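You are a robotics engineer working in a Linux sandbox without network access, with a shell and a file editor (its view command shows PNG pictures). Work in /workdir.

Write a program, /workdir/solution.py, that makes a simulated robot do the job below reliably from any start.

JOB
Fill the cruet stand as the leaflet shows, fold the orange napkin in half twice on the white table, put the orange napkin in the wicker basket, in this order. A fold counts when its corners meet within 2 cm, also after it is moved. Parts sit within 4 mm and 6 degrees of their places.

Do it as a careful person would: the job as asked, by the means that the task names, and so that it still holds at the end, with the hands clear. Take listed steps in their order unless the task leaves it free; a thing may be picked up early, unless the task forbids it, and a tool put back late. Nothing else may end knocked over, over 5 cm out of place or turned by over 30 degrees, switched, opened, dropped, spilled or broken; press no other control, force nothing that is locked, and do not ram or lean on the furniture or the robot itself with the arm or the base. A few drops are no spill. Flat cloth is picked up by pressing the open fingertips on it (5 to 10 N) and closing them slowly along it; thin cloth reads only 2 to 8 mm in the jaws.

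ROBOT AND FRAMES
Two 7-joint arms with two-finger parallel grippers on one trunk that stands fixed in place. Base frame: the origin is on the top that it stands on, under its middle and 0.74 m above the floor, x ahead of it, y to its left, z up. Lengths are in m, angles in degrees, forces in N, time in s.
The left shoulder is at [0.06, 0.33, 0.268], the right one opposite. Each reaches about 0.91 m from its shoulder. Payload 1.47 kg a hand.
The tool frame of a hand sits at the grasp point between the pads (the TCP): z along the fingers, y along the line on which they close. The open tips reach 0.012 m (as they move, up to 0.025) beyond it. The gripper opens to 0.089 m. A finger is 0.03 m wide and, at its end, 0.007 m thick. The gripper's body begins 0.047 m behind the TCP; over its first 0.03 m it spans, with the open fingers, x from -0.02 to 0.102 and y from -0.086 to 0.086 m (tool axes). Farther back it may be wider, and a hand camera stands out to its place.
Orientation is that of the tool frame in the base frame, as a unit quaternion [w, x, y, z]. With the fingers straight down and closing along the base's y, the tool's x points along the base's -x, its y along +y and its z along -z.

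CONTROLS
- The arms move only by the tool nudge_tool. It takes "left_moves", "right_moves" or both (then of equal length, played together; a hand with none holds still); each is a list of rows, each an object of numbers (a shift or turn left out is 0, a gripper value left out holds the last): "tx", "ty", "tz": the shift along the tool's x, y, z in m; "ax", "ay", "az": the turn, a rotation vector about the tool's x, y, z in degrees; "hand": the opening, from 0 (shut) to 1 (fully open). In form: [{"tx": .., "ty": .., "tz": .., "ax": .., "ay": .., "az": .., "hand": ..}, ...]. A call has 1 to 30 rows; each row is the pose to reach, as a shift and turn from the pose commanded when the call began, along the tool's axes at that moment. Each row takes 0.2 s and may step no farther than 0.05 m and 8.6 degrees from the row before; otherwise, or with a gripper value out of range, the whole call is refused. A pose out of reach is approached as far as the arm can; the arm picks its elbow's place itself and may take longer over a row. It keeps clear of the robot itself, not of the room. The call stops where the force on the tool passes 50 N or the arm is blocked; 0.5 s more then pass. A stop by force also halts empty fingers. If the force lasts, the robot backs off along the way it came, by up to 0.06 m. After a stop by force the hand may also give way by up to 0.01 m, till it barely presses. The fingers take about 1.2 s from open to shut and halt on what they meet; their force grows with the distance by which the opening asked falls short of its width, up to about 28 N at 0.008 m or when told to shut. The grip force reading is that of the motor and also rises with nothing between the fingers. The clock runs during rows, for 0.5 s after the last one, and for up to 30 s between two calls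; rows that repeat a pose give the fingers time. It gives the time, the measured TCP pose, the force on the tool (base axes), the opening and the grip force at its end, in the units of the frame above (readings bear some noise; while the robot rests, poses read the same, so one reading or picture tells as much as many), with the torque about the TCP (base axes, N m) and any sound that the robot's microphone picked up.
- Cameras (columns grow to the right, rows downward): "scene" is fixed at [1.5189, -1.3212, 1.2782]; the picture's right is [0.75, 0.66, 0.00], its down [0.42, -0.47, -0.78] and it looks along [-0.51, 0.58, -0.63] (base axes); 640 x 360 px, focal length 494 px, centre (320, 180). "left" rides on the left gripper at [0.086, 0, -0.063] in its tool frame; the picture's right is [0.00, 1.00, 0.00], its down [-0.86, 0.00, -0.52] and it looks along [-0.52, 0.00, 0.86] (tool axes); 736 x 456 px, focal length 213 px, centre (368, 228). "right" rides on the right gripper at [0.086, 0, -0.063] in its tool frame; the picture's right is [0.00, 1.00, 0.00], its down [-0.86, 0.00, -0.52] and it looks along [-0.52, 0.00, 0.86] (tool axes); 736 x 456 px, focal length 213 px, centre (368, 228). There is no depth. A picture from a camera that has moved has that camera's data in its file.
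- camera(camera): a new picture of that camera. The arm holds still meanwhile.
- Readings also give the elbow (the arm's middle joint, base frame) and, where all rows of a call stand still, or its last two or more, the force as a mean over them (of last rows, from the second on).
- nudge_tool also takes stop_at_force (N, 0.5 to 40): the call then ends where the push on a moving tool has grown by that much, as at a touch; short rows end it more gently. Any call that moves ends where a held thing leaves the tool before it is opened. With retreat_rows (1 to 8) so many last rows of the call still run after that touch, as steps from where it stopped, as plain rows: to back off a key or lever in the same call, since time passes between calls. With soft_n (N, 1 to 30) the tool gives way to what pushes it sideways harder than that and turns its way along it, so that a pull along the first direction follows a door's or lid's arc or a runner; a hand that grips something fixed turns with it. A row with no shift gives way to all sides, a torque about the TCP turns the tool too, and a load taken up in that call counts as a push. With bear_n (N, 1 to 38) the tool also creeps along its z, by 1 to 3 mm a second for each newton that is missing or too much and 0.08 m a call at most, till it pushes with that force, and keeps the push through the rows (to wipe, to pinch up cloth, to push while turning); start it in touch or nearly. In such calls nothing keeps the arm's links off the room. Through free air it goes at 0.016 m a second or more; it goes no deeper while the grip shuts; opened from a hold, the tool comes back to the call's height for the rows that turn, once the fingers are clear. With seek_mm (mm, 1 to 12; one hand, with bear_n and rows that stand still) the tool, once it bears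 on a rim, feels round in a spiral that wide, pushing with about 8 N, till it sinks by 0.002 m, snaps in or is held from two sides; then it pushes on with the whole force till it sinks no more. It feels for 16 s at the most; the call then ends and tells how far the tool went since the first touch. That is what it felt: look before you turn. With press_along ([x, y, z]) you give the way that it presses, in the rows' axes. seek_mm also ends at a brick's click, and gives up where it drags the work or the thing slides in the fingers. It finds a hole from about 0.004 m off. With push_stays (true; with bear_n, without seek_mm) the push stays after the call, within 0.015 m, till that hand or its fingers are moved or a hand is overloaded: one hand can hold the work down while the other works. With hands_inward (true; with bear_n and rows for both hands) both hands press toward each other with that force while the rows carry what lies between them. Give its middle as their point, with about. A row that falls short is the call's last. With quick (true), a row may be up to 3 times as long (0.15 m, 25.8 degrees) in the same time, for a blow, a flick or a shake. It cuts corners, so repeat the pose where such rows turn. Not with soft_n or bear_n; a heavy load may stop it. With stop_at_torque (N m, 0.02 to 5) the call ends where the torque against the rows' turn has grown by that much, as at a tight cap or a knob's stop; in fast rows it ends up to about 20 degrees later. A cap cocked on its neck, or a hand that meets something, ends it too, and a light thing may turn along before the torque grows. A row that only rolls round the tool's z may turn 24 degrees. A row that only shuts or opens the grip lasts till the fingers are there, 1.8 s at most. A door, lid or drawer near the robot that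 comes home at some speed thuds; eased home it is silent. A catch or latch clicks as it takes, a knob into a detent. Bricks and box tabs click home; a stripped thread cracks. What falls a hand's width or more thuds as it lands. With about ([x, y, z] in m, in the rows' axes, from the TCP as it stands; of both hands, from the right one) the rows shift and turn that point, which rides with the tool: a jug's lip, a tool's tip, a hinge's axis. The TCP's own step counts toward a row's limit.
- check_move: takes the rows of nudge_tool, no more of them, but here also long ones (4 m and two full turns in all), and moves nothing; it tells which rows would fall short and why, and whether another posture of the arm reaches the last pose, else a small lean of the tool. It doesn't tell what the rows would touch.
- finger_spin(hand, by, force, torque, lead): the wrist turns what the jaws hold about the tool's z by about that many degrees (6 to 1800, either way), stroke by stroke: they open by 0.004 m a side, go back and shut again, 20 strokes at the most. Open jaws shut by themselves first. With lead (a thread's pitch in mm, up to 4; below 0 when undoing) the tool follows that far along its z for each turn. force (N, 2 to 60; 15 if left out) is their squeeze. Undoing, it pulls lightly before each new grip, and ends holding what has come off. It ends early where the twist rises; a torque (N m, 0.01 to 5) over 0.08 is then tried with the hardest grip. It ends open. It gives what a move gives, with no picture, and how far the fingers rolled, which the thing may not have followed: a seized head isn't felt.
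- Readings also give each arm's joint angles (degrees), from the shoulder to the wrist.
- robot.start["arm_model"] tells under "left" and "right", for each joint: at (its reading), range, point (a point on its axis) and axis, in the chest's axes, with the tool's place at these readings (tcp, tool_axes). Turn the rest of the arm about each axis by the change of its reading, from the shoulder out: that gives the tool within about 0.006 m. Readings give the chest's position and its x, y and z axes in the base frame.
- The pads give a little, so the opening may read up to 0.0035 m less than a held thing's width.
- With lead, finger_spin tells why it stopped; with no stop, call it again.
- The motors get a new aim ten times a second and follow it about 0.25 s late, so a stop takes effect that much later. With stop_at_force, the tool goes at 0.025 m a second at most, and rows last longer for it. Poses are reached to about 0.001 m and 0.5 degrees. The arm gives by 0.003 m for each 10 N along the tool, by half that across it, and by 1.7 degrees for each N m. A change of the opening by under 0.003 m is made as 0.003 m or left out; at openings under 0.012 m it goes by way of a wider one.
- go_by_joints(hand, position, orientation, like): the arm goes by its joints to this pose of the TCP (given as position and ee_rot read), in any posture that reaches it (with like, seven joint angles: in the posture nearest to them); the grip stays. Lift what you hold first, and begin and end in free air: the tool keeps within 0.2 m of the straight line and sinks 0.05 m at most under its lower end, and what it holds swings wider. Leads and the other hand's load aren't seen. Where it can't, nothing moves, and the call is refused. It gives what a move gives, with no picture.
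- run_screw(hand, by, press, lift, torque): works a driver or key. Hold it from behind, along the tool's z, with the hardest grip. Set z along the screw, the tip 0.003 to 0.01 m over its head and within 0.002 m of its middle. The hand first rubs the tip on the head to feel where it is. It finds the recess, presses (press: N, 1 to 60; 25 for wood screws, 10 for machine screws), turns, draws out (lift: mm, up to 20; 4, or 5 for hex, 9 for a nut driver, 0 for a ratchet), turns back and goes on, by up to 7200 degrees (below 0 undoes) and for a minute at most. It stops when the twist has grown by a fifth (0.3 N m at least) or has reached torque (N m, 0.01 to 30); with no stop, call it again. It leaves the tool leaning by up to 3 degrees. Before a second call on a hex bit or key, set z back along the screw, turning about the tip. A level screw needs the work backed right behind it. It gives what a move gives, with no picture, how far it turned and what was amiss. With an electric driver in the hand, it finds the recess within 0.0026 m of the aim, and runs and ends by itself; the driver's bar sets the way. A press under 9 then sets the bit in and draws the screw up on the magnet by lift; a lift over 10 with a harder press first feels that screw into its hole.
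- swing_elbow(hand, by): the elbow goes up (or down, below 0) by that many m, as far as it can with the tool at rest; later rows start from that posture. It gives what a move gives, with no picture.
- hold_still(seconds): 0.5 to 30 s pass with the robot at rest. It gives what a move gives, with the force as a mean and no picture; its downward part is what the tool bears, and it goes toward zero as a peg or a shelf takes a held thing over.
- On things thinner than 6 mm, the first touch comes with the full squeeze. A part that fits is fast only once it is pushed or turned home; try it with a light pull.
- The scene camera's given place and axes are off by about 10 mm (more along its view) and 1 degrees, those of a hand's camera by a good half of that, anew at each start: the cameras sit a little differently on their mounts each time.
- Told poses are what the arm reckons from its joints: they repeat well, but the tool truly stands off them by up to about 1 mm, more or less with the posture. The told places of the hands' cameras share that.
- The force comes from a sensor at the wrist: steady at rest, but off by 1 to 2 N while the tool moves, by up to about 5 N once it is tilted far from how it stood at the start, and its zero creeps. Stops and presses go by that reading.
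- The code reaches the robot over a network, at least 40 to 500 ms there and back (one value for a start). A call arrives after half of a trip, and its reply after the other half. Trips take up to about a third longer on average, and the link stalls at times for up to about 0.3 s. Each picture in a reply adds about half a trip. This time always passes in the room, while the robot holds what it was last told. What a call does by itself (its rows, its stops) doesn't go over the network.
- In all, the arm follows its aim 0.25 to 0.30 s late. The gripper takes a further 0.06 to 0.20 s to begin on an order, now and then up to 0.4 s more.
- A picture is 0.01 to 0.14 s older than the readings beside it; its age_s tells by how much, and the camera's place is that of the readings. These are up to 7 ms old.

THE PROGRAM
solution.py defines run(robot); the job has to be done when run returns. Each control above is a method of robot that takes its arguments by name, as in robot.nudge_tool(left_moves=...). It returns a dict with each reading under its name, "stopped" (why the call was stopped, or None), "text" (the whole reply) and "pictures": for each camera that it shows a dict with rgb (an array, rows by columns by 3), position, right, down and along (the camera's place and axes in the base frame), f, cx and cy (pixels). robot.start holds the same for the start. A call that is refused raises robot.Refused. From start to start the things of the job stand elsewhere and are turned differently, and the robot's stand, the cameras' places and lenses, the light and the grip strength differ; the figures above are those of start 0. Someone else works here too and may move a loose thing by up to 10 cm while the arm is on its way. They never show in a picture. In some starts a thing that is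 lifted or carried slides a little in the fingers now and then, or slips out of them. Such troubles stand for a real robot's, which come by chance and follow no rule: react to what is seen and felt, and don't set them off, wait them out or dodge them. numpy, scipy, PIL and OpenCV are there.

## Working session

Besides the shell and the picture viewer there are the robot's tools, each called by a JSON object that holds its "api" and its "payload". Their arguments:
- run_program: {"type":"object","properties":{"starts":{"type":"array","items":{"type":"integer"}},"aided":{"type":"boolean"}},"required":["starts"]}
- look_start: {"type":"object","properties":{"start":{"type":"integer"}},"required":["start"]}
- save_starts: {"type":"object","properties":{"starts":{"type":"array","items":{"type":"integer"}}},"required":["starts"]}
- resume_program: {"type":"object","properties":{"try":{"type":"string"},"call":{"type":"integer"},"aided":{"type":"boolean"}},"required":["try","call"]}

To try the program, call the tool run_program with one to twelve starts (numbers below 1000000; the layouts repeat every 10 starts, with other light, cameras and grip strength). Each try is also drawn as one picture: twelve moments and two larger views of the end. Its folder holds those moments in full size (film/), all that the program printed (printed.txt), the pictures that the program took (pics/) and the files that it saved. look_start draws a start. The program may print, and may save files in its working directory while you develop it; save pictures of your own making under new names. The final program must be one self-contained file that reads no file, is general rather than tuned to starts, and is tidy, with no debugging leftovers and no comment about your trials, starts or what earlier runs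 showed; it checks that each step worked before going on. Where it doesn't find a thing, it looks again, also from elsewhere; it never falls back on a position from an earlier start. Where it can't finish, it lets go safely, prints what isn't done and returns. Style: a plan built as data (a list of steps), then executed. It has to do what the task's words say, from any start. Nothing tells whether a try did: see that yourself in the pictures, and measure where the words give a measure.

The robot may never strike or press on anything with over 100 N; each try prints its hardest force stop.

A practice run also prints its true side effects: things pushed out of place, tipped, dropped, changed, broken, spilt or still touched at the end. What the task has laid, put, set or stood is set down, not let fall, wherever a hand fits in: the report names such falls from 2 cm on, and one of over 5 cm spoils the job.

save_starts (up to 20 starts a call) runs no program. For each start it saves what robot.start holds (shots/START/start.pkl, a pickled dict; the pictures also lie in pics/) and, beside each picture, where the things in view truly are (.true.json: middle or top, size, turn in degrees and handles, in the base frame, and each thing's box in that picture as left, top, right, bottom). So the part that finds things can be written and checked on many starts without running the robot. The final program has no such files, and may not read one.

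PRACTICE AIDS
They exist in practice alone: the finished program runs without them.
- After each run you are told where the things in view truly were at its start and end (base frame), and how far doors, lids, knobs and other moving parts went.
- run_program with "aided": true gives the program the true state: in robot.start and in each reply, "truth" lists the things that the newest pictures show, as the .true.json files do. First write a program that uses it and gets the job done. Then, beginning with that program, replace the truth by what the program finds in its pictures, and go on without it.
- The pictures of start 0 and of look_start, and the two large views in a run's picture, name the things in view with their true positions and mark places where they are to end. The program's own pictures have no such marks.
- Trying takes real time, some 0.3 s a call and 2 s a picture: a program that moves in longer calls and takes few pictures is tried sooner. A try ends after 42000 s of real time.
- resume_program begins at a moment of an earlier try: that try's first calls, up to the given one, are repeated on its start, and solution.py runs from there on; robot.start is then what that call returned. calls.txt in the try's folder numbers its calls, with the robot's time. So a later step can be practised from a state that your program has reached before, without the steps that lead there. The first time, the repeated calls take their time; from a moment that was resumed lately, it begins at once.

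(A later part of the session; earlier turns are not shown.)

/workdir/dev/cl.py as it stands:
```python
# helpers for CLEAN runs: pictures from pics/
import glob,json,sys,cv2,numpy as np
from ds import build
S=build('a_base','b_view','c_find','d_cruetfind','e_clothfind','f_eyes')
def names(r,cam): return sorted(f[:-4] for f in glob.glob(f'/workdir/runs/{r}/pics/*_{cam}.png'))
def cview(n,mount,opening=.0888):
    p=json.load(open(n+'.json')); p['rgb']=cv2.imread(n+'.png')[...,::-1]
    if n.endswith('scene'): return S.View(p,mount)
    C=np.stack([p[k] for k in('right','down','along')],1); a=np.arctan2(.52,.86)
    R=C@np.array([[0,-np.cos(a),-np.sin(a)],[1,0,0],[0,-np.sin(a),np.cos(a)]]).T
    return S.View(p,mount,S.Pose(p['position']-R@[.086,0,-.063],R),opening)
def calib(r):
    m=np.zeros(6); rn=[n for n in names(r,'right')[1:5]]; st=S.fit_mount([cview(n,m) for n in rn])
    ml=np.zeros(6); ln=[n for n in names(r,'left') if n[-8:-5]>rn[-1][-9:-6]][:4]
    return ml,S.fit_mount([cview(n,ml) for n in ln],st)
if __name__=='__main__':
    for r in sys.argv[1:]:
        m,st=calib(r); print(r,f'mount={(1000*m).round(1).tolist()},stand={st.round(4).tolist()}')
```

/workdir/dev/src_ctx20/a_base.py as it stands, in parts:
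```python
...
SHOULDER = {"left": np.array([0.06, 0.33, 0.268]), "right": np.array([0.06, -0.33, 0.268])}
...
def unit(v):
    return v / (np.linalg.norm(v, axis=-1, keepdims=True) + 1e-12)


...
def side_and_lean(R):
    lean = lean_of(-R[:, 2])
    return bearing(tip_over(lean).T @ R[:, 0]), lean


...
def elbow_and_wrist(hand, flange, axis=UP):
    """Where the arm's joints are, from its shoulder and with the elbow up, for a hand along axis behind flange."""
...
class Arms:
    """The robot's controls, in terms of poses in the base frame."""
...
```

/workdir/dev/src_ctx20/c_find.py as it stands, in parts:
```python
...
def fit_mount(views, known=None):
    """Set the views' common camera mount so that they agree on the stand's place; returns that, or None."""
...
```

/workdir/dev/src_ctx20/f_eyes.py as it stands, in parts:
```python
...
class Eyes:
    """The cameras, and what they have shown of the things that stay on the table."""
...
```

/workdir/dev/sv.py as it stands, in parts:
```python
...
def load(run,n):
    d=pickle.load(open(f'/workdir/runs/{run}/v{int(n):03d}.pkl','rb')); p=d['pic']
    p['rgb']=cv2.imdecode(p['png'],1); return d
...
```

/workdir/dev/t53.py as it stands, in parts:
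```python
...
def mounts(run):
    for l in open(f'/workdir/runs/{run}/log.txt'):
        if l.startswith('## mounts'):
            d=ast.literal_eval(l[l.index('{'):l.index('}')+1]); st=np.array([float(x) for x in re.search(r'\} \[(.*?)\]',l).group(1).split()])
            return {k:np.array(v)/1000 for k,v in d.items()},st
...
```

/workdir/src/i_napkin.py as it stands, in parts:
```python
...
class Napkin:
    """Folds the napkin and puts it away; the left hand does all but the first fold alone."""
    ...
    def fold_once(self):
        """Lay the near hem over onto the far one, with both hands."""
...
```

{"api": "run_program", "payload": {"starts": [130,131,132,133,134,135,136,137,138,139], "aided": false}}

```text
start 130: the program ran to its end; ended at 487 s after 296 calls; force stops 0; side effects: none; picture: runs/101_start130/film.png
truly, at the start (base frame, m): cruet stand middle [0.485, -0.145, 0.082], turned 90.0 degrees; table oil bottle middle [0.676, -0.338, 0.068], turned 80.0 degrees; green sauce bottle middle [0.765, -0.353, 0.068], turned 80.0 degrees; table vinegar bottle middle [0.587, -0.323, 0.068], turned 80.0 degrees; table salt shaker middle [0.629, -0.406, 0.037], turned 80.0 degrees; table pepper shaker middle [0.767, -0.429, 0.037], turned 80.0 degrees; table paprika shaker middle [0.56, -0.395, 0.037], turned 80.0 degrees; toothpick holder middle [0.698, -0.418, 0.037], turned 80.0 degrees; orange napkin middle [0.663, 0.375, 0.0], its own corners [[0.838, 0.196, 0.001], [0.839, 0.539, 0.001], [0.497, 0.547, 0.001], [0.496, 0.203, 0.001]], 100% lying open; white table top [0.39, -0.025, 0.0], turned 90.0 degrees; wicker basket inside top [0.7, 0.006, 0.004], turned 94.0 degrees; cruet leaflet middle [0.229, -0.368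, 0.133], turned 86.0 degrees
truly, at the end (base frame, m): cruet stand middle [0.486, -0.145, 0.082], turned 90.0 degrees; table oil bottle middle [0.463, -0.217, 0.078], turned 82.0 degrees; green sauce bottle middle [0.462, -0.145, 0.078], turned 82.0 degrees; table vinegar bottle middle [0.461, -0.074, 0.078], turned 81.0 degrees; table salt shaker middle [0.528, -0.229, 0.047], turned 88.0 degrees; table pepper shaker middle [0.528, -0.174, 0.047], turned 89.0 degrees; table paprika shaker middle [0.527, -0.117, 0.047], turned 88.0 degrees; toothpick holder middle [0.528, -0.061, 0.047], turned 89.0 degrees; orange napkin middle [0.682, -0.006, 0.008], its own corners [[0.743, 0.087, 0.007], [0.743, 0.094, 0.005], [0.747, 0.09, 0.006], [0.738, 0.09, 0.007]], 26% lying open; wicker basket inside top [0.7, 0.006, 0.004], turned 94.0 degrees; wicker basket middle [0.7, 0.006, 0.019], turned 94.0 degrees; cruet leaflet middle [0.229, -0.368, 0.133], turned 86.0 degrees; brown cruet tray middle [0.671, -0.371, 0.006], turned 80.0 degrees
truly, parts that move: burger press plunger slides from 0 (shut) to 85 (open) mm: -0 at the start, -0 to -0 on the way, -0 at the end; salad spinner basket turns from 0 (shut) to 360 (open) degrees: -0 at the start, -0 to -0 on the way, -0 at the end; salad spinner lid turns from 0 (shut) to 105 (open) degrees: -0 at the start, -0 to -0 on the way, -0 at the end
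The stand is filled, and the napkin lies folded in the basket.

start 131: the program ran to its end; ended at 490 s after 291 calls; force stops 0; side effects: none; picture: runs/101_start131/film.png
truly, at the start (base frame, m): cruet stand middle [0.485, -0.045, 0.082], turned 90.0 degrees; table oil bottle middle [0.684, -0.261, 0.068], turned 88.0 degrees; green sauce bottle middle [0.774, -0.265, 0.068], turned 88.0 degrees; table vinegar bottle middle [0.594, -0.257, 0.068], turned 88.0 degrees; table salt shaker middle [0.646, -0.334, 0.037], turned 88.0 degrees; table pepper shaker middle [0.786, -0.34, 0.037], turned 88.0 degrees; table paprika shaker middle [0.576, -0.331, 0.037], turned 88.0 degrees; toothpick holder middle [0.716, -0.337, 0.037], turned 88.0 degrees; orange napkin middle [0.612, 0.437, 0.0], its own corners [[0.8, 0.272, 0.001], [0.774, 0.615, 0.001], [0.433, 0.595, 0.001], [0.459, 0.253, 0.001]], 100% lying open; white table top [0.39, 0.075, 0.0], turned 90.0 degrees; wicker basket inside top [0.693, 0.088, 0.004], turned 91.0 degrees; cruet leaflet middle [0.27, -0.297, 0.133], turned 90.0 degrees
truly, at the end (base frame, m): cruet stand middle [0.485, -0.045, 0.082], turned 90.0 degrees; table oil bottle middle [0.461, -0.117, 0.078], turned 81.0 degrees; green sauce bottle middle [0.461, -0.044, 0.078], turned 83.0 degrees; table vinegar bottle middle [0.46, 0.028, 0.078], turned 80.0 degrees; table salt shaker middle [0.528, -0.128, 0.047], turned 88.0 degrees; table pepper shaker middle [0.527, -0.073, 0.047], turned 83.0 degrees; table paprika shaker middle [0.526, -0.016, 0.047], turned 88.0 degrees; toothpick holder middle [0.528, 0.039, 0.047], turned 88.0 degrees; orange napkin middle [0.688, 0.078, 0.008], its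 own corners [[0.774, 0.154, 0.008], [0.768, 0.155, 0.005], [0.772, 0.157, 0.006], [0.767, 0.163, 0.006]], 26% lying open; white table top [0.39, 0.075, 0.0], turned 90.0 degrees; wicker basket inside top [0.693, 0.088, 0.004], turned 91.0 degrees; wicker basket middle [0.693, 0.088, 0.019], turned 91.0 degrees; cruet leaflet middle [0.27, -0.297, 0.133], turned 90.0 degrees; brown cruet tray middle [0.682, -0.294, 0.006], turned 88.0 degrees
truly, parts that move: burger press plunger slides from 0 (shut) to 85 (open) mm: -0 at the start, -0 to -0 on the way, -0 at the end; salad spinner basket turns from 0 (shut) to 360 (open) degrees: -0 at the start, -0 to -0 on the way, -0 at the end; salad spinner lid turns from 0 (shut) to 105 (open) degrees: -0 at the start, -0 to -0 on the way, -0 at the end
The stand is filled, and the napkin lies folded in the basket.

start 132: the program ran to its end; ended at 523 s after 282 calls; force stops 0; side effects: none; picture: runs/101_start132/film.png
truly, at the start (base frame, m): cruet stand middle [0.485, -0.249, 0.082], turned 91.0 degrees; table oil bottle middle [0.639, -0.441, 0.068], turned 93.0 degrees; green sauce bottle middle [0.729, -0.436, 0.068], turned 93.0 degrees; table vinegar bottle middle [0.549, -0.446, 0.068], turned 93.0 degrees; table salt shaker middle [0.608, -0.518, 0.037], turned 93.0 degrees; table pepper shaker middle [0.748, -0.51, 0.037], turned 93.0 degrees; table paprika shaker middle [0.538, -0.521, 0.037], turned 93.0 degrees; toothpick holder middle [0.678, -0.514, 0.037], turned 93.0 degrees; orange napkin middle [0.619, 0.246, 0.0], its own corners [[0.805, 0.078, 0.001], [0.784, 0.421, 0.001], [0.442, 0.407, 0.001], [0.463, 0.064, 0.001]], 100% lying open; white table top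 [0.39, -0.125, 0.0], turned 90.0 degrees; wicker basket inside top [0.699, -0.117, 0.004], turned 88.0 degrees; cruet leaflet middle [0.239, -0.46, 0.133], turned 93.0 degrees
truly, at the end (base frame, m): cruet stand middle [0.485, -0.25, 0.082], turned 90.0 degrees; table oil bottle middle [0.462, -0.322, 0.078], turned 103.0 degrees; green sauce bottle middle [0.461, -0.25, 0.078], turned 102.0 degrees; table vinegar bottle middle [0.46, -0.178, 0.078], turned 106.0 degrees; table salt shaker middle [0.528, -0.334, 0.047], turned 112.0 degrees; table pepper shaker middle [0.528, -0.278, 0.047], turned 108.0 degrees; table paprika shaker middle [0.527, -0.222, 0.047], turned 115.0 degrees; toothpick holder middle [0.527, -0.166, 0.047], turned 110.0 degrees; orange napkin middle [0.695, -0.138, 0.008], its own corners [[0.785, -0.07, 0.008], [0.787, -0.067, 0.005], [0.786, -0.073, 0.006], [0.78, -0.061, 0.008]], 26% lying open; wicker basket inside top [0.699, -0.117, 0.004], turned 88.0 degrees; wicker basket middle [0.699, -0.117, 0.019], turned 88.0 degrees; brown cruet tray middle [0.641, -0.474, 0.006], turned 93.0 degrees; cruet leaflet middle [0.239, -0.46, 0.133], turned 92.0 degrees
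truly, parts that move: burger press plunger slides from 0 (shut) to 85 (open) mm: -0 at the start, -0 to -0 on the way, -0 at the end; take-away box inner wall turns from 90 (shut) to 0 (open) degrees: 0 at the start, 0 to 0 on the way, 0 at the end; salad spinner lid turns from 0 (shut) to 105 (open) degrees: -0 at the start, -0 to -0 on the way, -0 at the end; salad spinner basket turns from 0 (shut) to 360 (open) degrees: -0 at the start, -0 to -0 on the way, -0 at the end; salad spinner crank turns from 0 (shut) to 360 (open) degrees: -0 at the start, -0 to -0 on the way, -0 at the end
The stand is filled, and the napkin lies folded in the basket.

start 133: the program ran to its end; ended at 491 s after 285 calls; force stops 0; side effects: none; picture: runs/101_start133/film.png
truly, at the start (base frame, m): cruet stand middle [0.466, 0.052, 0.082], turned 91.0 degrees; table oil bottle middle [0.665, -0.168, 0.068], turned 87.0 degrees; green sauce bottle middle [0.755, -0.174, 0.068], turned 87.0 degrees; table vinegar bottle middle [0.575, -0.163, 0.068], turned 87.0 degrees; table salt shaker middle [0.626, -0.241, 0.037], turned 87.0 degrees; table pepper shaker middle [0.766, -0.249, 0.037], turned 87.0 degrees; table paprika shaker middle [0.556, -0.237, 0.037], turned 87.0 degrees; toothpick holder middle [0.696, -0.245, 0.037], turned 87.0 degrees; orange napkin middle [0.645, 0.561, 0.0], its own corners [[0.838, 0.402, 0.001], [0.802, 0.743, 0.001], [0.461, 0.714, 0.001], [0.497, 0.372, 0.001]], 100% lying open; white table top [0.39, 0.175, 0.0], turned 90.0 degrees; wicker basket inside top [0.71, 0.126, 0.004], turned 93.0 degrees
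truly, at the end (base frame, m): cruet stand middle [0.466, 0.052, 0.082], turned 91.0 degrees; table oil bottle middle [0.443, -0.02, 0.078], turned 73.0 degrees; green sauce bottle middle [0.442, 0.052, 0.078], turned 75.0 degrees; table vinegar bottle middle [0.441, 0.123, 0.078], turned 67.0 degrees; table salt shaker middle [0.509, -0.032, 0.047], turned 78.0 degrees; table pepper shaker middle [0.509, 0.024, 0.047], turned 81.0 degrees; table paprika shaker middle [0.508, 0.081, 0.047], turned 80.0 degrees; toothpick holder middle [0.508, 0.135, 0.047], turned 79.0 degrees; orange napkin middle [0.705, 0.115, 0.008], its own corners [[0.79, 0.192, 0.006], [0.779, 0.202, 0.005], [0.787, 0.2, 0.007], [0.777, 0.199, 0.007]], 27% lying open; white table top [0.39, 0.175, 0.0], turned 90.0 degrees; wicker basket inside top [0.711, 0.125, 0.004], turned 93.0 degrees; wicker basket middle [0.711, 0.125, 0.019], turned 93.0 degrees; cruet leaflet middle [0.258, -0.163, 0.133], turned 97.0 degrees; brown cruet tray middle [0.663, -0.201, 0.006], turned 87.0 degrees
truly, parts that move: burger press plunger slides from 0 (shut) to 85 (open) mm: -0 at the start, -0 to -0 on the way, -0 at the end; salad spinner basket turns from 0 (shut) to 360 (open) degrees: -0 at the start, -0 to -0 on the way, -0 at the end; salad spinner lid turns from 0 (shut) to 105 (open) degrees: -0 at the start, -0 to -0 on the way, -0 at the end
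The stand is filled, and the napkin lies folded in the basket.

start 134: the program ran to its end; ended at 312 s after 189 calls; force stops 0; side effects: none; picture: runs/101_start134/film.png
truly, at the start (base frame, m): cruet stand middle [0.485, 0.005, 0.082], turned 90.0 degrees; table oil bottle middle [0.636, -0.18, 0.068], turned 98.0 degrees; green sauce bottle middle [0.725, -0.168, 0.068], turned 98.0 degrees; table vinegar bottle middle [0.547, -0.192, 0.068], turned 98.0 degrees; table salt shaker middle [0.611, -0.259, 0.037], turned 98.0 degrees; table pepper shaker middle [0.75, -0.241, 0.037], turned 98.0 degrees; table paprika shaker middle [0.542, -0.268, 0.037], turned 98.0 degrees; toothpick holder middle [0.68, -0.25, 0.037], turned 98.0 degrees; orange napkin middle [0.647, 0.527, 0.0], its own corners [[0.813, 0.34, 0.001], [0.83, 0.683, 0.001], [0.489, 0.707, 0.001], [0.472, 0.364, 0.001]], 100% lying open; white table top [0.39, 0.125, 0.0], turned 90.0 degrees; wicker basket inside top [0.699, 0.159, 0.004], turned 95.0 degrees; cruet leaflet middle [0.252, -0.215, 0.133], turned 87.0 degrees
truly, at the end (base frame, m): cruet stand middle [0.486, 0.005, 0.082], turned 90.0 degrees; table oil bottle middle [0.462, -0.066, 0.078], turned 83.0 degrees; green sauce bottle middle [0.461, 0.006, 0.078], turned 83.0 degrees; table vinegar bottle middle [0.461, 0.078, 0.078], turned 82.0 degrees; table salt shaker middle [0.528, -0.079, 0.047], turned 90.0 degrees; table pepper shaker middle [0.529, -0.022, 0.047], turned 90.0 degrees; table paprika shaker middle [0.527, 0.034, 0.047], turned 90.0 degrees; toothpick holder middle [0.528, 0.09, 0.047], turned 90.0 degrees; orange napkin middle [0.396, 0.375, 0.0], its own corners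 [[0.505, 0.15, 0.001], [0.614, 0.476, 0.001], [0.296, 0.591, 0.001], [0.184, 0.268, 0.001]], 100% lying open; white table top [0.39, 0.125, 0.0], turned 90.0 degrees; wicker basket inside top [0.699, 0.159, 0.004], turned 95.0 degrees; salad spinner basket middle [0.2, 0.905, 0.169], turned to -0.0 degrees (shut 0.0, open 360.0); salad spinner lid middle [0.205, 0.905, 0.255], turned to -0.0 degrees (shut 0.0, open 105.0); salad spinner middle [0.191, 0.905, 0.187], turned 90.0 degrees; burger press plunger middle [0.49, 0.87, 0.302], slid to -0.0 (shut 0.0, open 0.085)
truly, parts that move: burger press plunger slides from 0 (shut) to 85 (open) mm: -0 at the start, -0 to -0 on the way, -0 at the end; take-away box inner wall turns from 90 (shut) to 0 (open) degrees: 0 at the start, 0 to 0 on the way, 0 at the end; salad spinner basket turns from 0 (shut) to 360 (open) degrees: -0 at the start, -0 to -0 on the way, -0 at the end; salad spinner lid turns from 0 (shut) to 105 (open) degrees: -0 at the start, -0 to -0 on the way, -0 at the end
Could not fold the napkin in half: stopped in row 1 (left hand): the arm was blocked (arm near the other arm); the commanded pose is now the measured one
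Not done: fold the napkin in half; fold the napkin in half again; put the napkin in the basket; leave the napkin's corners together

start 135: the program ran to its end; ended at 490 s after 290 calls; force stops 0; side effects: none; picture: runs/101_start135/film.png
truly, at the start (base frame, m): cruet stand middle [0.485, -0.095, 0.082], turned 90.0 degrees; table oil bottle middle [0.651, -0.292, 0.068], turned 80.0 degrees; green sauce bottle middle [0.739, -0.307, 0.068], turned 80.0 degrees; table vinegar bottle middle [0.562, -0.276, 0.068], turned 80.0 degrees; table salt shaker middle [0.603, -0.36, 0.037], turned 80.0 degrees; table pepper shaker middle [0.741, -0.384, 0.037], turned 80.0 degrees; table paprika shaker middle [0.534, -0.348, 0.037], turned 80.0 degrees; toothpick holder middle [0.672, -0.372, 0.037], turned 80.0 degrees; orange napkin middle [0.665, 0.389, 0.0], its own corners [[0.834, 0.204, 0.001], [0.846, 0.547, 0.001], [0.505, 0.567, 0.001], [0.492, 0.223, 0.001]], 100% lying open; white table top [0.39, 0.025, 0.0], turned 90.0 degrees; wicker basket inside top [0.706, -0.007, 0.004], turned 98.0 degrees; cruet leaflet middle [0.249, -0.325, 0.133], turned 100.0 degrees; wicker basket middle [0.706, -0.007, 0.019], turned 98.0 degrees
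truly, at the end (base frame, m): cruet stand middle [0.486, -0.095, 0.082], turned 90.0 degrees; table oil bottle middle [0.461, -0.167, 0.078], turned 77.0 degrees; green sauce bottle middle [0.462, -0.095, 0.078], turned 78.0 degrees; table vinegar bottle middle [0.462, -0.023, 0.078], turned 75.0 degrees; table salt shaker middle [0.527, -0.179, 0.047], turned 83.0 degrees; table pepper shaker middle [0.529, -0.123, 0.047], turned 83.0 degrees; table paprika shaker middle [0.529, -0.068, 0.047], turned 81.0 degrees; toothpick holder middle [0.529, -0.011, 0.047], turned 84.0 degrees; orange napkin middle [0.688, -0.019, 0.008], its own corners [[0.744, 0.076, 0.007], [0.746, 0.082, 0.005], [0.748, 0.082, 0.006], [0.738, 0.08, 0.007]], 27% lying open; white table top [0.39, 0.025, 0.0], turned 90.0 degrees; wicker basket inside top [0.706, -0.007, 0.004], turned 98.0 degrees; wicker basket middle [0.706, -0.007, 0.019], turned 98.0 degrees; cruet leaflet middle [0.249, -0.325, 0.133], turned 100.0 degrees; brown cruet tray middle [0.645, -0.325, 0.006], turned 80.0 degrees
truly, parts that move: burger press plunger slides from 0 (shut) to 85 (open) mm: -0 at the start, -0 to -0 on the way, -0 at the end; salad spinner basket turns from 0 (shut) to 360 (open) degrees: -0 at the start, -0 to -0 on the way, -0 at the end; salad spinner lid turns from 0 (shut) to 105 (open) degrees: -0 at the start, -0 to -0 on the way, -0 at the end
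The stand is filled, and the napkin lies folded in the basket.

start 136: the program ran to its end; ended at 502 s after 276 calls; force stops 0; side effects: none; picture: runs/101_start136/film.png
truly, at the start (base frame, m): cruet stand middle [0.485, -0.145, 0.082], turned 90.0 degrees; table oil bottle middle [0.662, -0.338, 0.068], turned 80.0 degrees; green sauce bottle middle [0.75, -0.353, 0.068], turned 80.0 degrees; table vinegar bottle middle [0.573, -0.323, 0.068], turned 80.0 degrees; table salt shaker middle [0.615, -0.406, 0.037], turned 80.0 degrees; table pepper shaker middle [0.753, -0.429, 0.037], turned 80.0 degrees; table paprika shaker middle [0.546, -0.395, 0.037], turned 80.0 degrees; toothpick holder middle [0.684, -0.418, 0.037], turned 80.0 degrees; orange napkin middle [0.582, 0.348, 0.0], its own corners [[0.793, 0.213, 0.001], [0.716, 0.548, 0.001], [0.381, 0.478, 0.001], [0.458, 0.143, 0.001]], 100% lying open; white table top [0.39, -0.025, 0.0], turned 90.0 degrees; wicker basket inside top [0.693, -0.042, 0.004], turned 92.0 degrees; cruet leaflet middle [0.254, -0.394, 0.133], turned 90.0 degrees
truly, at the end (base frame, m): cruet stand middle [0.486, -0.145, 0.082], turned 90.0 degrees; table oil bottle middle [0.461, -0.217, 0.078], turned 81.0 degrees; green sauce bottle middle [0.462, -0.145, 0.078], turned 82.0 degrees; table vinegar bottle middle [0.461, -0.073, 0.078], turned 80.0 degrees; table salt shaker middle [0.528, -0.229, 0.047], turned 89.0 degrees; table pepper shaker middle [0.527, -0.174, 0.047], turned 86.0 degrees; table paprika shaker middle [0.527, -0.117, 0.047], turned 88.0 degrees; toothpick holder middle [0.528, -0.061, 0.047], turned 86.0 degrees; orange napkin middle [0.671, -0.033, 0.008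], its own corners [[0.719, 0.068, 0.007], [0.727, 0.064, 0.005], [0.729, 0.066, 0.006], [0.718, 0.071, 0.006]], 27% lying open; white table top [0.39, -0.025, 0.0], turned 90.0 degrees; wicker basket inside top [0.693, -0.042, 0.004], turned 92.0 degrees; wicker basket middle [0.693, -0.042, 0.019], turned 92.0 degrees; cruet leaflet middle [0.254, -0.394, 0.133], turned 90.0 degrees; brown cruet tray middle [0.656, -0.371, 0.006], turned 80.0 degrees
truly, parts that move: burger press plunger slides from 0 (shut) to 85 (open) mm: -0 at the start, -0 to -0 on the way, -0 at the end; salad spinner basket turns from 0 (shut) to 360 (open) degrees: -0 at the start, -0 to -0 on the way, -0 at the end; salad spinner lid turns from 0 (shut) to 105 (open) degrees: -0 at the start, -0 to -0 on the way, -0 at the end
The stand is filled, and the napkin lies folded in the basket.

start 137: the program ran to its end; ended at 486 s after 279 calls; force stops 0; side effects: none; picture: runs/101_start137/film.png
truly, at the start (base frame, m): cruet stand middle [0.485, -0.145, 0.082], turned 90.0 degrees; table oil bottle middle [0.654, -0.334, 0.068], turned 94.0 degrees; green sauce bottle middle [0.744, -0.328, 0.068], turned 94.0 degrees; table vinegar bottle middle [0.565, -0.341, 0.068], turned 94.0 degrees; table salt shaker middle [0.625, -0.412, 0.037], turned 94.0 degrees; table pepper shaker middle [0.764, -0.402, 0.037], turned 94.0 degrees; table paprika shaker middle [0.555, -0.416, 0.037], turned 94.0 degrees; toothpick holder middle [0.694, -0.407, 0.037], turned 94.0 degrees; orange napkin middle [0.653, 0.349, 0.0], its own corners [[0.836, 0.179, 0.001], [0.821, 0.522, 0.001], [0.479, 0.513, 0.001], [0.494, 0.17, 0.001]], 100% lying open; white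 table top [0.39, -0.025, 0.0], turned 90.0 degrees; wicker basket inside top [0.694, -0.009, 0.004], turned 88.0 degrees; cruet leaflet middle [0.227, -0.361, 0.133], turned 92.0 degrees
truly, at the end (base frame, m): cruet stand middle [0.486, -0.145, 0.082], turned 90.0 degrees; table oil bottle middle [0.462, -0.216, 0.078], turned 95.0 degrees; green sauce bottle middle [0.461, -0.145, 0.078], turned 94.0 degrees; table vinegar bottle middle [0.461, -0.073, 0.078], turned 96.0 degrees; table salt shaker middle [0.528, -0.228, 0.047], turned 102.0 degrees; table pepper shaker middle [0.528, -0.173, 0.047], turned 98.0 degrees; table paprika shaker middle [0.527, -0.117, 0.047], turned 104.0 degrees; toothpick holder middle [0.528, -0.061, 0.047], turned 100.0 degrees; orange napkin middle [0.675, -0.018, 0.008], its own corners [[0.747, 0.064, 0.008], [0.752, 0.07, 0.005], [0.755, 0.069, 0.006], [0.746, 0.067, 0.007]], 27% lying open; white table top [0.39, -0.025, 0.0], turned 90.0 degrees; wicker basket inside top [0.694, -0.009, 0.004], turned 88.0 degrees; wicker basket middle [0.694, -0.009, 0.019], turned 88.0 degrees; brown cruet tray middle [0.657, -0.367, 0.006], turned 94.0 degrees; cruet leaflet middle [0.227, -0.361, 0.133], turned 92.0 degrees
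truly, parts that move: burger press plunger slides from 0 (shut) to 85 (open) mm: -0 at the start, -0 to -0 on the way, -0 at the end; salad spinner basket turns from 0 (shut) to 360 (open) degrees: -0 at the start, -0 to -0 on the way, -0 at the end; salad spinner lid turns from 0 (shut) to 105 (open) degrees: -0 at the start, -0 to -0 on the way, -0 at the end; salad spinner crank turns from 0 (shut) to 360 (open) degrees: -0 at the start, -0 to -0 on the way, -0 at the end
The stand is filled, and the napkin lies folded in the basket.

start 138: the program ran to its end; ended at 624 s after 294 calls; force stops 0; side effects: none; picture: runs/101_start138/film.png
truly, at the start (base frame, m): cruet stand middle [0.472, -0.242, 0.082], turned 89.0 degrees; table oil bottle middle [0.676, -0.435, 0.068], turned 96.0 degrees; green sauce bottle middle [0.765, -0.425, 0.068], turned 96.0 degrees; table vinegar bottle middle [0.586, -0.445, 0.068], turned 96.0 degrees; table salt shaker middle [0.649, -0.514, 0.037], turned 96.0 degrees; table pepper shaker middle [0.788, -0.498, 0.037], turned 96.0 degrees; table paprika shaker middle [0.58, -0.521, 0.037], turned 96.0 degrees; toothpick holder middle [0.719, -0.506, 0.037], turned 96.0 degrees; orange napkin middle [0.638, 0.286, 0.0], its own corners [[0.808, 0.102, 0.001], [0.818, 0.445, 0.001], [0.477, 0.463, 0.001], [0.466, 0.119, 0.001]], 100% lying open; white table top [0.39, -0.125, 0.0], turned 90.0 degrees; wicker basket inside top [0.697, -0.11, 0.004], turned 100.0 degrees; cruet leaflet middle [0.269, -0.472, 0.133], turned 95.0 degrees
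truly, at the end (base frame, m): cruet stand middle [0.472, -0.242, 0.082], turned 89.0 degrees; table oil bottle middle [0.446, -0.312, 0.078], turned 104.0 degrees; green sauce bottle middle [0.447, -0.241, 0.078], turned 102.0 degrees; table vinegar bottle middle [0.45, -0.169, 0.078], turned 108.0 degrees; table salt shaker middle [0.512, -0.326, 0.047], turned 113.0 degrees; table pepper shaker middle [0.513, -0.271, 0.047], turned 104.0 degrees; table paprika shaker middle [0.515, -0.215, 0.047], turned 117.0 degrees; toothpick holder middle [0.517, -0.158, 0.047], turned 110.0 degrees; orange napkin middle [0.688, -0.122, 0.008], its own corners [[0.753, -0.032, 0.007], [0.753, -0.028, 0.005], [0.756, -0.028, 0.006], [0.747, -0.026, 0.006]], 26% lying open; wicker basket inside top [0.697, -0.11, 0.004], turned 100.0 degrees; wicker basket middle [0.697, -0.11, 0.019], turned 100.0 degrees; cruet leaflet middle [0.269, -0.472, 0.133], turned 95.0 degrees; brown cruet tray middle [0.679, -0.468, 0.006], turned 96.0 degrees
truly, parts that move: burger press plunger slides from 0 (shut) to 85 (open) mm: -0 at the start, -0 to -0 on the way, -0 at the end; salad spinner basket turns from 0 (shut) to 360 (open) degrees: -0 at the start, -0 to -0 on the way, -0 at the end; salad spinner lid turns from 0 (shut) to 105 (open) degrees: -0 at the start, -0 to -0 on the way, -0 at the end
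The stand is filled, and the napkin lies folded in the basket.

start 139: the program ran to its end; ended at 552 s after 307 calls; force stops 0; side effects: none; picture: runs/101_start139/film.png
truly, at the start (base frame, m): cruet stand middle [0.464, -0.236, 0.082], turned 92.0 degrees; table oil bottle middle [0.669, -0.44, 0.068], turned 94.0 degrees; green sauce bottle middle [0.759, -0.433, 0.068], turned 94.0 degrees; table vinegar bottle middle [0.579, -0.446, 0.068], turned 94.0 degrees; table salt shaker middle [0.639, -0.517, 0.037], turned 94.0 degrees; table pepper shaker middle [0.779, -0.507, 0.037], turned 94.0 degrees; table paprika shaker middle [0.57, -0.522, 0.037], turned 94.0 degrees; toothpick holder middle [0.709, -0.512, 0.037], turned 94.0 degrees; orange napkin middle [0.611, 0.243, 0.0], its own corners [[0.772, 0.051, 0.001], [0.798, 0.394, 0.001], [0.458, 0.427, 0.001], [0.432, 0.084, 0.001]], 100% lying open; white table top [0.39, -0.125, 0.0], turned 90.0 degrees; wicker basket inside top [0.706, -0.089, 0.004], turned 88.0 degrees; cruet leaflet middle [0.261, -0.465, 0.133], turned 93.0 degrees
truly, at the end (base frame, m): cruet stand middle [0.464, -0.235, 0.082], turned 92.0 degrees; table oil bottle middle [0.442, -0.307, 0.078], turned 105.0 degrees; green sauce bottle middle [0.439, -0.236, 0.078], turned 104.0 degrees; table vinegar bottle middle [0.437, -0.163, 0.078], turned 108.0 degrees; table salt shaker middle [0.508, -0.318, 0.047], turned 115.0 degrees; table pepper shaker middle [0.506, -0.262, 0.047], turned 107.0 degrees; table paprika shaker middle [0.505, -0.207, 0.047], turned 118.0 degrees; toothpick holder middle [0.504, -0.15, 0.047], turned 112.0 degrees; orange napkin middle [0.686, -0.118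, 0.008], its own corners [[0.762, -0.036, 0.007], [0.763, -0.033, 0.005], [0.766, -0.036, 0.006], [0.759, -0.035, 0.006]], 26% lying open; white table top [0.39, -0.125, 0.0], turned 90.0 degrees; wicker basket inside top [0.706, -0.089, 0.004], turned 88.0 degrees; wicker basket middle [0.706, -0.089, 0.019], turned 88.0 degrees; cruet leaflet middle [0.261, -0.465, 0.133], turned 93.0 degrees; brown cruet tray middle [0.671, -0.473, 0.006], turned 94.0 degrees
truly, parts that move: burger press plunger slides from 0 (shut) to 85 (open) mm: -0 at the start, -0 to -0 on the way, -0 at the end; salad spinner lid turns from 0 (shut) to 105 (open) degrees: -0 at the start, -0 to -0 on the way, -0 at the end; salad spinner basket turns from 0 (shut) to 360 (open) degrees: -0 at the start, -0 to -0 on the way, -0 at the end
The stand is filled, and the napkin lies folded in the basket.
```

```bash
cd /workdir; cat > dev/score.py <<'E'
import numpy as np, itertools
P=np.array([(-.024,-.072),(-.024,0),(-.024,.072),(.042,-.084),(.042,-.028),(.042,.028),(.042,.084)])
def score(s,c,stand,p):
    c=np.array(c)/1000; x,y,a=stand; a=np.radians(a-90); R=np.array([[np.cos(a),-np.sin(a)],[np.sin(a),np.cos(a)]])
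    e=np.linalg.norm(np.array(p).reshape(-1,2)-(1000*P@R.T+[x,y]),axis=1)
    print(s,'corners %.1f'%max(1e3*np.linalg.norm(a-b) for a,b in itertools.combinations(c,2)),'cruets %.1f'%e.max())
E
cd dev; python - <<'E'
from score import score
score(130,[[743,87,7],[743,94,5],[747,90,6],[738,90,7]],(486,-145,90),[463,-217,462,-145,461,-74,528,-229,528,-174,527,-117,528,-61])
score(131,[[774,154,8],[768,155,5],[772,157,6],[767,163,6]],(485,-45,90),[461,-117,461,-44,460,28,528,-128,527,-73,526,-16,528,39])
score(132,[[785,-70,8],[787,-67,5],[786,-73,6],[780,-61,8]],(485,-250,90),[462,-322,461,-250,460,-178,528,-334,528,-278,527,-222,527,-166])
score(133,[[790,192,6],[779,202,5],[787,200,7],[777,199,7]],(466,52,91),[443,-20,442,52,441,123,509,-32,509,24,508,81,508,135])
score(135,[[744,76,7],[746,82,5],[748,82,6],[738,80,7]],(486,-95,90),[461,-167,462,-95,462,-23,527,-179,529,-123,529,-68,529,-11])
score(136,[[719,68,7],[727,64,5],[729,66,6],[718,71,6]],(486,-145,90),[461,-217,462,-145,461,-73,528,-229,527,-174,527,-117,528,-61])
score(137,[[747,64,8],[752,70,5],[755,69,6],[746,67,7]],(486,-145,90),[462,-216,461,-145,461,-73,528,-228,528,-173,527,-117,528,-61])
score(138,[[753,-32,7],[753,-28,5],[756,-28,6],[747,-26,6]],(472,-242,89),[446,-312,447,-241,450,-169,512,-326,513,-271,515,-215,517,-158])
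score(139,[[762,-36,7],[763,-33,5],[766,-36,6],[759,-35,6]],(464,-235,92),[442,-307,439,-236,437,-163,508,-318,506,-262,505,-207,504,-150])
E
tail -22 ../runs/101_start134/calls.txt | tr '\n' ';'; echo; ls ../runs/101_start134/pics | grep png | tail -7; python cl.py 101_start134
for r in 098_start64 098_start74 091_start94 098_start63 098_start73 091_start93; do grep -h "## bench" ../runs/$r/log.txt | head -1; done; grep "fold_once/take\|fold_once/lay" ../runs/098_start64/log.txt | cut -c1-330 | head -6; grep -n "def elbow_and_wrist" -A16 ../src/a_base.py;  sed -n '/    def arc/,/    def release/p;/    def raise_elbow/,/^def reaching/p' ../src/a_base.py
```

```text
130 corners 9.1 cruets 1.4
131 corners 11.6 cruets 1.4
132 corners 13.6 cruets 1.0
133 corners 14.9 cruets 2.3
135 corners 10.2 cruets 1.4
136 corners 12.1 cruets 1.4
137 corners 9.6 cruets 1.0
138 corners 9.2 cruets 1.7
139 corners 7.1 cruets 1.4
168 274.3 s camera;169 276.7 s nudge_tool;170 276.8 s camera;171 279.9 s nudge_tool;172 281.5 s nudge_tool;173 282.9 s nudge_tool;174 284.3 s nudge_tool;175 287.9 s nudge_tool;176 289.7 s nudge_tool;177 291.5 s nudge_tool;178 292.7 s nudge_tool;179 294.9 s nudge_tool;180 295.0 s camera;181 298.9 s nudge_tool;182 303.5 s nudge_tool;183 305.6 s nudge_tool;184 305.6 s camera;185 306.0 s camera;186 307.7 s nudge_tool;187 308.6 s nudge_tool;188 310.2 s nudge_tool;189 311.8 s nudge_tool;
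196_scene.png
198_left.png
199_left.png
201_left.png
212_left.png
217_left.png
218_right.png
101_start134 mount=[-2.3, -5.3, -7.3, -0.1, 3.0, -0.5],stand=[0.4845, 0.0054, -0.0042]
## bench [  0.3992196    0.37343611 -20.67794508]
## bench [  0.39909666   0.37338716 -20.63137325]
## bench [  0.39976731   0.37147106 -20.79933422]
## bench [  0.39450117   0.40347167 -15.38875897]
## bench [  0.39489693   0.40239266 -15.48450755]
## bench [  0.39438888   0.40360026 -15.35465516]
44 98.3 fold_once/take/poise/glide   L16 [0.2942, 0.5218, 0.2057] F[0.0, 0.1, 0.4] M[-0.03, -0.01, 0.0] o0.0508 g0.1 J[-29.9, -33.0, -8.3, 150.4, -5.4, 62.1, 36.2] R16 [0.2247, 0.3231, 0.2036] F[-0.1, 0.1, -0.1] M[-0.01, -0.02, 0.0] o0.0508 g0.1 J[64.8, 47.9, 22.3, 53.3, -16.6, 81.6, 11.7]  
45 100.0 fold_once/take/poise   L5 [0.2947, 0.5209, 0.0845] F[-0.2, 0.0, 0.6] M[0.0, -0.04, 0.0] o0.0508 g0.0 J[-29.3, -17.7, -11.2, 161.5, -4.4, 35.8, 34.8] R5 [0.2229, 0.3241, 0.0853] F[-0.2, -0.1, -0.2] M[0.02, -0.02, 0.0] o0.0508 g0.1 J[63.9, 51.7, 20.6, 66.4, -18.7, 65.0, 14.4]  
46 pic v015 left fold_once/take/_hem_close_up
47 pic v016 right fold_once/take/_hem_close_up
48 102.4 fold_once/take/poise   L1 [0.2938, 0.5222, 0.0849] F[-0.1, 0.3, 0.2] M[-0.04, -0.01, 0.0] o0.0508 g0.1 J[-29.3, -18.2, -11.9, 161.9, -4.1, 35.3, 33.4] R1 [0.2217, 0.3241, 0.0847] F[-0.1, -0.1, -0.2] M[0.03, -0.02, 0.01] o0.0508 g0.1 J[63.9, 51.6, 20.6, 66.7, -18.8, 64.9, 14.5]  
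49 104.0 fold_once/take/pinch   L1 [0.2934, 0.5222, 0.0574] F[-0.1, 0.0, 0.2] M[-0.01, -0.01, 0.0] o0.0508 g0.0 J[-28.8, -12.2, -12.0, 162.9, -3.6, 28.7, 33.6] R1 [0.2224, 0.3236, 0.0574] F[0.2, 0.2, -0.1] M[-0.02, 0.02, 0.0] o0.0508 g0.0 J[64.2, 53.6, 19.9, 67.6, -19.5, 62.1, 15.1]  
97:def elbow_and_wrist(hand, flange, axis=UP):
98-    """Where the arm's joints are, from its shoulder and with the elbow up, for a hand along axis behind flange."""
99-    flange = flange - SHOULDER[hand]
100-    wrist = flange - WRIST_SIDE * unit(flange - (flange @ axis) * axis)
101-    d = np.linalg.norm(wrist)
102-    cosine = (UPPER_ARM ** 2 + d ** 2 - FOREARM ** 2) / (2 * UPPER_ARM * d)
103-    rise = np.arccos(np.clip(cosine, -1, 1)) + np.arcsin(wrist[2] / d)
104-    return UPPER_ARM * np.r_[np.cos(rise) * unit(wrist[:2]), np.sin(rise)], wrist
105-
106-
107-def within_reach(hand, pose, over=OVER_LEAFLET):
108-    """Whether the arm holds the pose with its upper arm rising enough, and not folded tight."""
109-    elbow, wrist = elbow_and_wrist(hand, pose.p - WRIST_BACK * pose.R[:, 2], pose.R[:, 2])
110-    return (0.17 < np.linalg.norm(wrist) < 0.635 and np.degrees(np.arcsin(elbow[2] / UPPER_ARM)) >= LEAST_RISE
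111-            and (hand == "left" or bearing(elbow[[0, 2]]) >= over))
112-
113-
    def arc(self, hand, goal, count=8):
        """Poses from here to goal that turn the hand the way round that its wrist joint allows."""
        now = self.pose(hand)
        (side0, lean0), (side1, lean1) = side_and_lean(now.R), side_and_lean(goal.R)
        out0, out1 = (bearing(pose.p - SHOULDER[hand]) for pose in (now, goal))
        joint = self.state[hand + "_joint angles"][6] * (1 if hand == "left" else -1)
        rough = wrap(side1 - out1) - joint + out1 - out0
        turn = rough + wrap(side1 - side0 - rough)
        return [Pose(now.p + (goal.p - now.p) * t, attitude(side0 + turn * t, lean0 + (lean1 - lean0) * t))
                for t in np.arange(1, count + 1) / count]

    def glide(self, goals, opening=None):
        """Take the hands through free air to their goals, a dict of hand: Pose."""
        arcs = {hand: self.arc(hand, goal) for hand, goal in goals.items()}
        self.release([dict(zip(arcs, poses)) for poses in zip(*arcs.values())], step=0.045, opening=opening)
        for hand in goals:
            self.raise_elbow(hand)

    def release(self, waypoints, **options):
    def raise_elbow(self, hand):
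        """Swing the elbow back up if it has wandered to one side."""
        elbow = np.array(self.state[hand + "_elbow"]) - SHOULDER[hand]
        pose = self.pose(hand)
        out = unit((pose.p - WRIST_BACK * pose.R[:, 2] - SHOULDER[hand])[:2])
        if abs(out[0] * elbow[1] - out[1] * elbow[0]) > 0.25 * abs(elbow[2]):
            self.call("swing_elbow", hand=hand, by=0.15)


# ------------------------------------------------------------------ the things

# A kind's outline lists (height, radius); hoops are its level edges: height, radius and the angle round
# from the front to which they show; paint is the span of heights that bears its colour; cap is the
# height, radius and colour of a circle on its top. It is held at the height grasp, or at waist if it has fallen.
Kind = namedtuple("Kind", "outline hoops paint cap radius height grasp grasp_width waist")
METAL, WOOD = (0.5, 0.5, 0.5), (0.35, 0.26, 0.19)
BOTTLE = Kind(((0.01, 0.0225), (0.062, 0.0225), (0.086, 0.0095), (0.1, 0.0092)),
              ((0.1, 0.0105, 80), (0.108, 0.0105, 150)),
              (0.035, 0.08), (0.109, 0.008, METAL), 0.0225, 0.128, 0.102, 0.021, 0.043)
SHAKER = Kind(((0.015, 0.016), (0.059, 0.016)), ((0.051, 0.016, 75), (0.0595, 0.016, 140)),
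              (0.024, 0.046), (0.062, 0.012, METAL), 0.016, 0.066, 0.045, 0.032, 0.036)
CUP = Kind(((0.01, 0.016), (0.045, 0.016)), ((0.045, 0.016, 125), (0.045, 0.0125, 50)),
           (0.02, 0.04), (0.06, 0.007, WOOD), 0.016, 0.066, 0.039, 0.032, 0.031)
Cruet = namedtuple("Cruet", "name kind colour ring")
PAD = 0.013                  # the grasp height of a cruet lies this far beyond the TCP

# The stand in its own frame: x from the handle toward the small rings.
BOARD_HALF, BOARD_TOP, RING_TOP = np.array([0.0678, 0.1097]), 0.012, 0.0317
RINGS = ([(-0.0236, 0.072 * k, 0.0252) for k in (-1, 0, 1)]
         + [(0.0424, 0.056 * k, 0.0187) for k in (-1.5, -0.5, 0.5, 1.5)])
HANDLE = np.array([(-0.063, y, z) for y, z in ((-0.036, 0.012), (-0.036, 0.143), (-0.03, 0.155), (-0.018, 0.16),
                                               (0.018, 0.16), (0.03, 0.155), (0.036, 0.143), (0.036, 0.012))])

# What the leaflet shows, in its order; colours are red, green and blue as shares of the table's white.
LEAFLET = [Cruet("oil bottle", BOTTLE, (0.58, 0.5, 0.02), 0),
           Cruet("green sauce bottle", BOTTLE, (0.18, 0.4, 0.1), 1),
           Cruet("vinegar bottle", BOTTLE, (0.36, 0.08, 0.09), 2),
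           Cruet("salt shaker", SHAKER, (0.68, 0.68, 0.7), 3),
           Cruet("pepper shaker", SHAKER, (0.18, 0.16, 0.14), 4),
           Cruet("paprika shaker", SHAKER, (0.55, 0.19, 0.05), 5),
           Cruet("toothpick holder", CUP, (0.15, 0.22, 0.46), 6)]
TRAY_FLOOR, TRAY_RIM = 0.004, 0.012
TRAVEL_HEIGHT = 0.18         # fingertips this high pass over the stand and the bottles
BASKET_HALF, BASKET_RIM = np.array([0.12, 0.12]), 0.038
NAPKIN_HALF = 0.1715
WORK_AREA = (0.2, 0.86, -0.72, 0.78)
```

View /workdir/runs/101_start134/film.png

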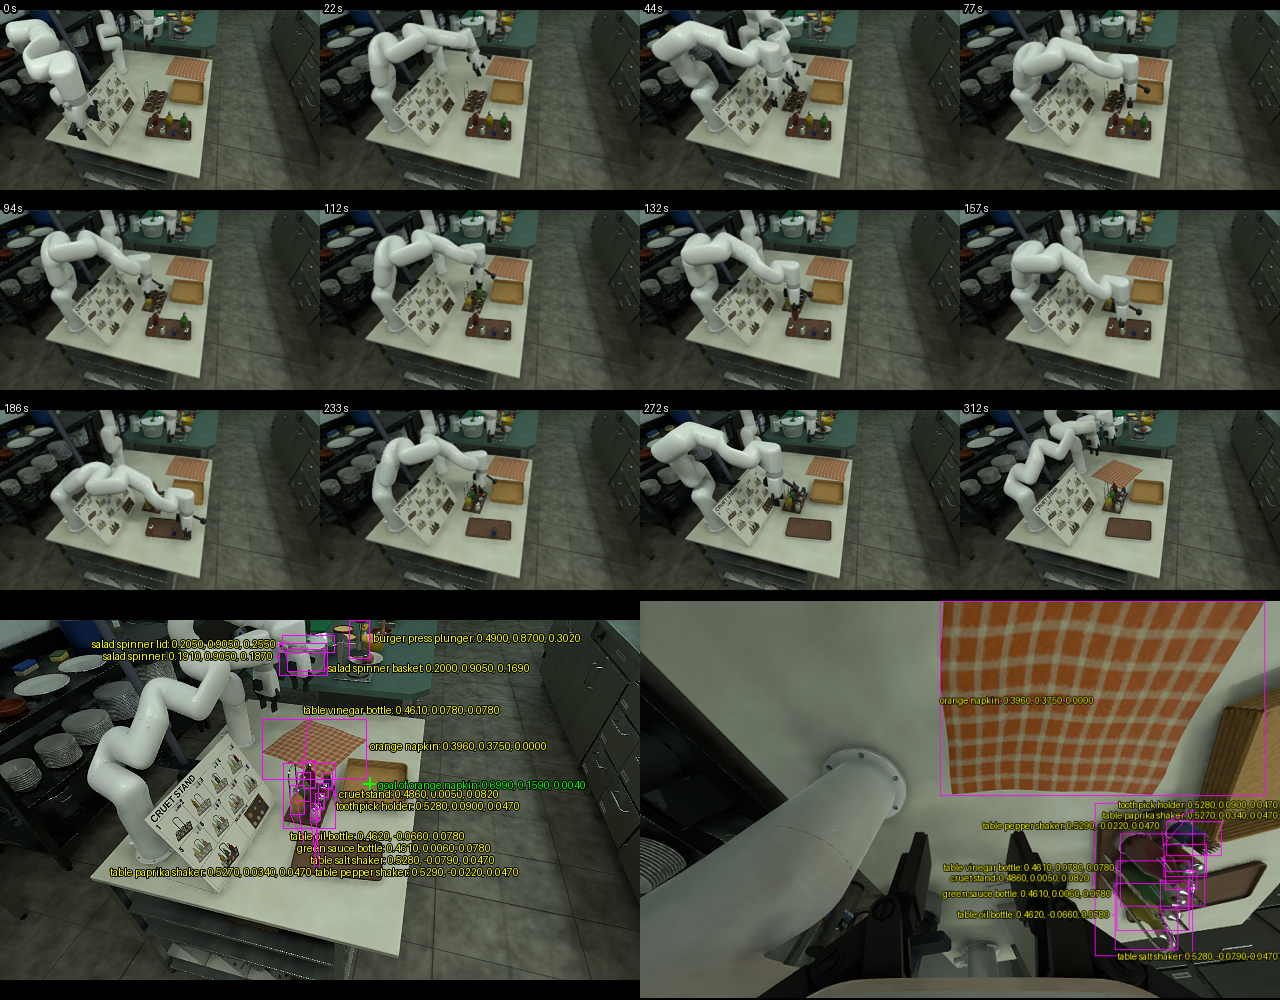

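```bash
cd /workdir/dev && cat > t76.py <<'E'
from cl import *
import os,pickle
def tcp(p):
    C=np.stack([p[k] for k in('right','down','along')],1); a=np.arctan2(.52,.86)
    R=C@np.array([[0,-np.cos(a),-np.sin(a)],[1,0,0],[0,-np.sin(a),np.cos(a)]]).T
    return p['position']-R@[.086,0,-.063],R
def gap(l,r):
    e,w=S.elbow_and_wrist('left',np.r_[l[:2],.33]); return np.linalg.norm(np.cross(np.r_[r[:2],.33]-S.SHOULDER['left']-w,S.unit(e-w)))
for r in sorted(glob.glob('/workdir/runs/09[34]_*')+glob.glob('/workdir/runs/101_*')+glob.glob('/workdir/runs/057_*')):
    r=os.path.basename(r)
    if r[-1] not in '134': continue
    R=names(r,'right')[-1]; L=[n for n in names(r,'left') if n[-8:-5]<R[-9:-6]][-1]
    (l,Rl),(q,Rr)=tcp(json.load(open(L+'.json'))),tcp(json.load(open(R+'.json')))
    print(r,l.round(3),q.round(3),'lean',S.side_and_lean(Rl)[1].round(),S.side_and_lean(Rr)[1].round(),'side %.0f'%S.side_and_lean(Rr)[0],'gap %.3f'%gap(l,q))
E
python t76.py; cat > e56.py <<'E'

def run(robot):
    arms=Arms(robot); eyes=Eyes(arms); eyes.mounts['left'][:]=np.array(VAR['mount'])/1000; eyes.mounts['right'][:]=np.array(VAR['rmount'])/1000
    eyes.table_edge=VAR['edge']; eyes.stand=np.array(VAR['stand']); eyes.basket=np.array(VAR['basket'])
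    N=Napkin(arms,eyes); N.middle=np.array([.396,.375]); N.facing=-20; eyes.park=lambda h,p=eyes.park,first=[1]: first.pop() if first else p(h)
    exec(VAR.get('pre',''),globals())
    try: N.fold_once()
    except Trouble as e: say(e)
    except Exception: print(traceback.format_exc()[-900:])
    print(*OUT)
E
cat >> cl.py <<'E'
E
python - <<'E'
from cl import *
m=np.zeros(6); S.fit_mount([cview(n,m) for n in names('101_start134','right')[1:5]]); print((1000*m).round(1).tolist())
E
grep -n "def attitude" -A14 ../src/a_base.py; grep -n "WRIST_BACK.*=\|LEAST_RISE.*=" ../src/a_base.py | head -3
```

```text
057_start101 [0.321 0.489 0.086] [0.222 0.302 0.081] lean [-1.  0.] [-1.  0.] side 63 gap 0.129
057_start103 [0.279 0.54  0.086] [0.227 0.338 0.085] lean [-1.  1.] [-1.  0.] side 76 gap 0.129
057_start104 [0.296 0.524 0.086] [0.225 0.326 0.085] lean [-1.  0.] [-1.  0.] side 71 gap 0.128
093_start111 [0.318 0.489 0.086] [0.222 0.302 0.085] lean [-1.  0.] [-1.  0.] side 64 gap 0.129
093_start113 [0.488 0.222 0.239] [0.508 0.137 0.124] lean [-20.   0.] [ 0. -0.] side 1 gap 0.107
093_start114 [0.294 0.524 0.086] [0.225 0.324 0.085] lean [-1.  0.] [-1.  0.] side 71 gap 0.130
094_start121 [0.318 0.489 0.086] [0.222 0.302 0.085] lean [-1. -0.] [-1.  0.] side 64 gap 0.129
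094_start123 [0.276 0.544 0.084] [0.223 0.335 0.084] lean [-1.  0.] [-1.  0.] side 77 gap 0.133
094_start124 [0.292 0.522 0.086] [0.224 0.322 0.085] lean [-1.  0.] [-0.  0.] side 72 gap 0.131
101_start131 [0.32  0.489 0.085] [0.223 0.303 0.084] lean [-1.  0.] [-1.  0.] side 63 gap 0.128
101_start133 [0.277 0.54  0.086] [0.227 0.335 0.086] lean [-1.  0.] [-1.  0.] side 77 gap 0.131
101_start134 [0.292 0.523 0.087] [0.222 0.326 0.085] lean [-1.  0.] [-1. -0.] side 71 gap 0.127
[-3.8, -4.4, -2.6, -12.7, -8.8, 3.9]
65:def attitude(camera_side, lean=(0.0, 0.0)):
66-    """Fingers down, the camera toward the bearing camera_side, the wrist leaning by lean."""
67-    return tip_over(lean) @ spin(camera_side) @ np.diag([1.0, -1.0, -1.0])
68-
69-
70-def lean_of(axis):
71-    """The lean of an upward axis, as tip_over takes it."""
72-    return unit(axis[:2]) * np.degrees(np.arccos(np.clip(axis[2], -1, 1)))
73-
74-
75-def side_and_lean(R):
76-    lean = lean_of(-R[:, 2])
77-    return bearing(tip_over(lean).T @ R[:, 0]), lean
78-
79-
21:WRIST_BACK, WRIST_SIDE = 0.247, 0.076
23:LEAST_RISE = 15.0            # the upper arms rise this much, to pass over things
```

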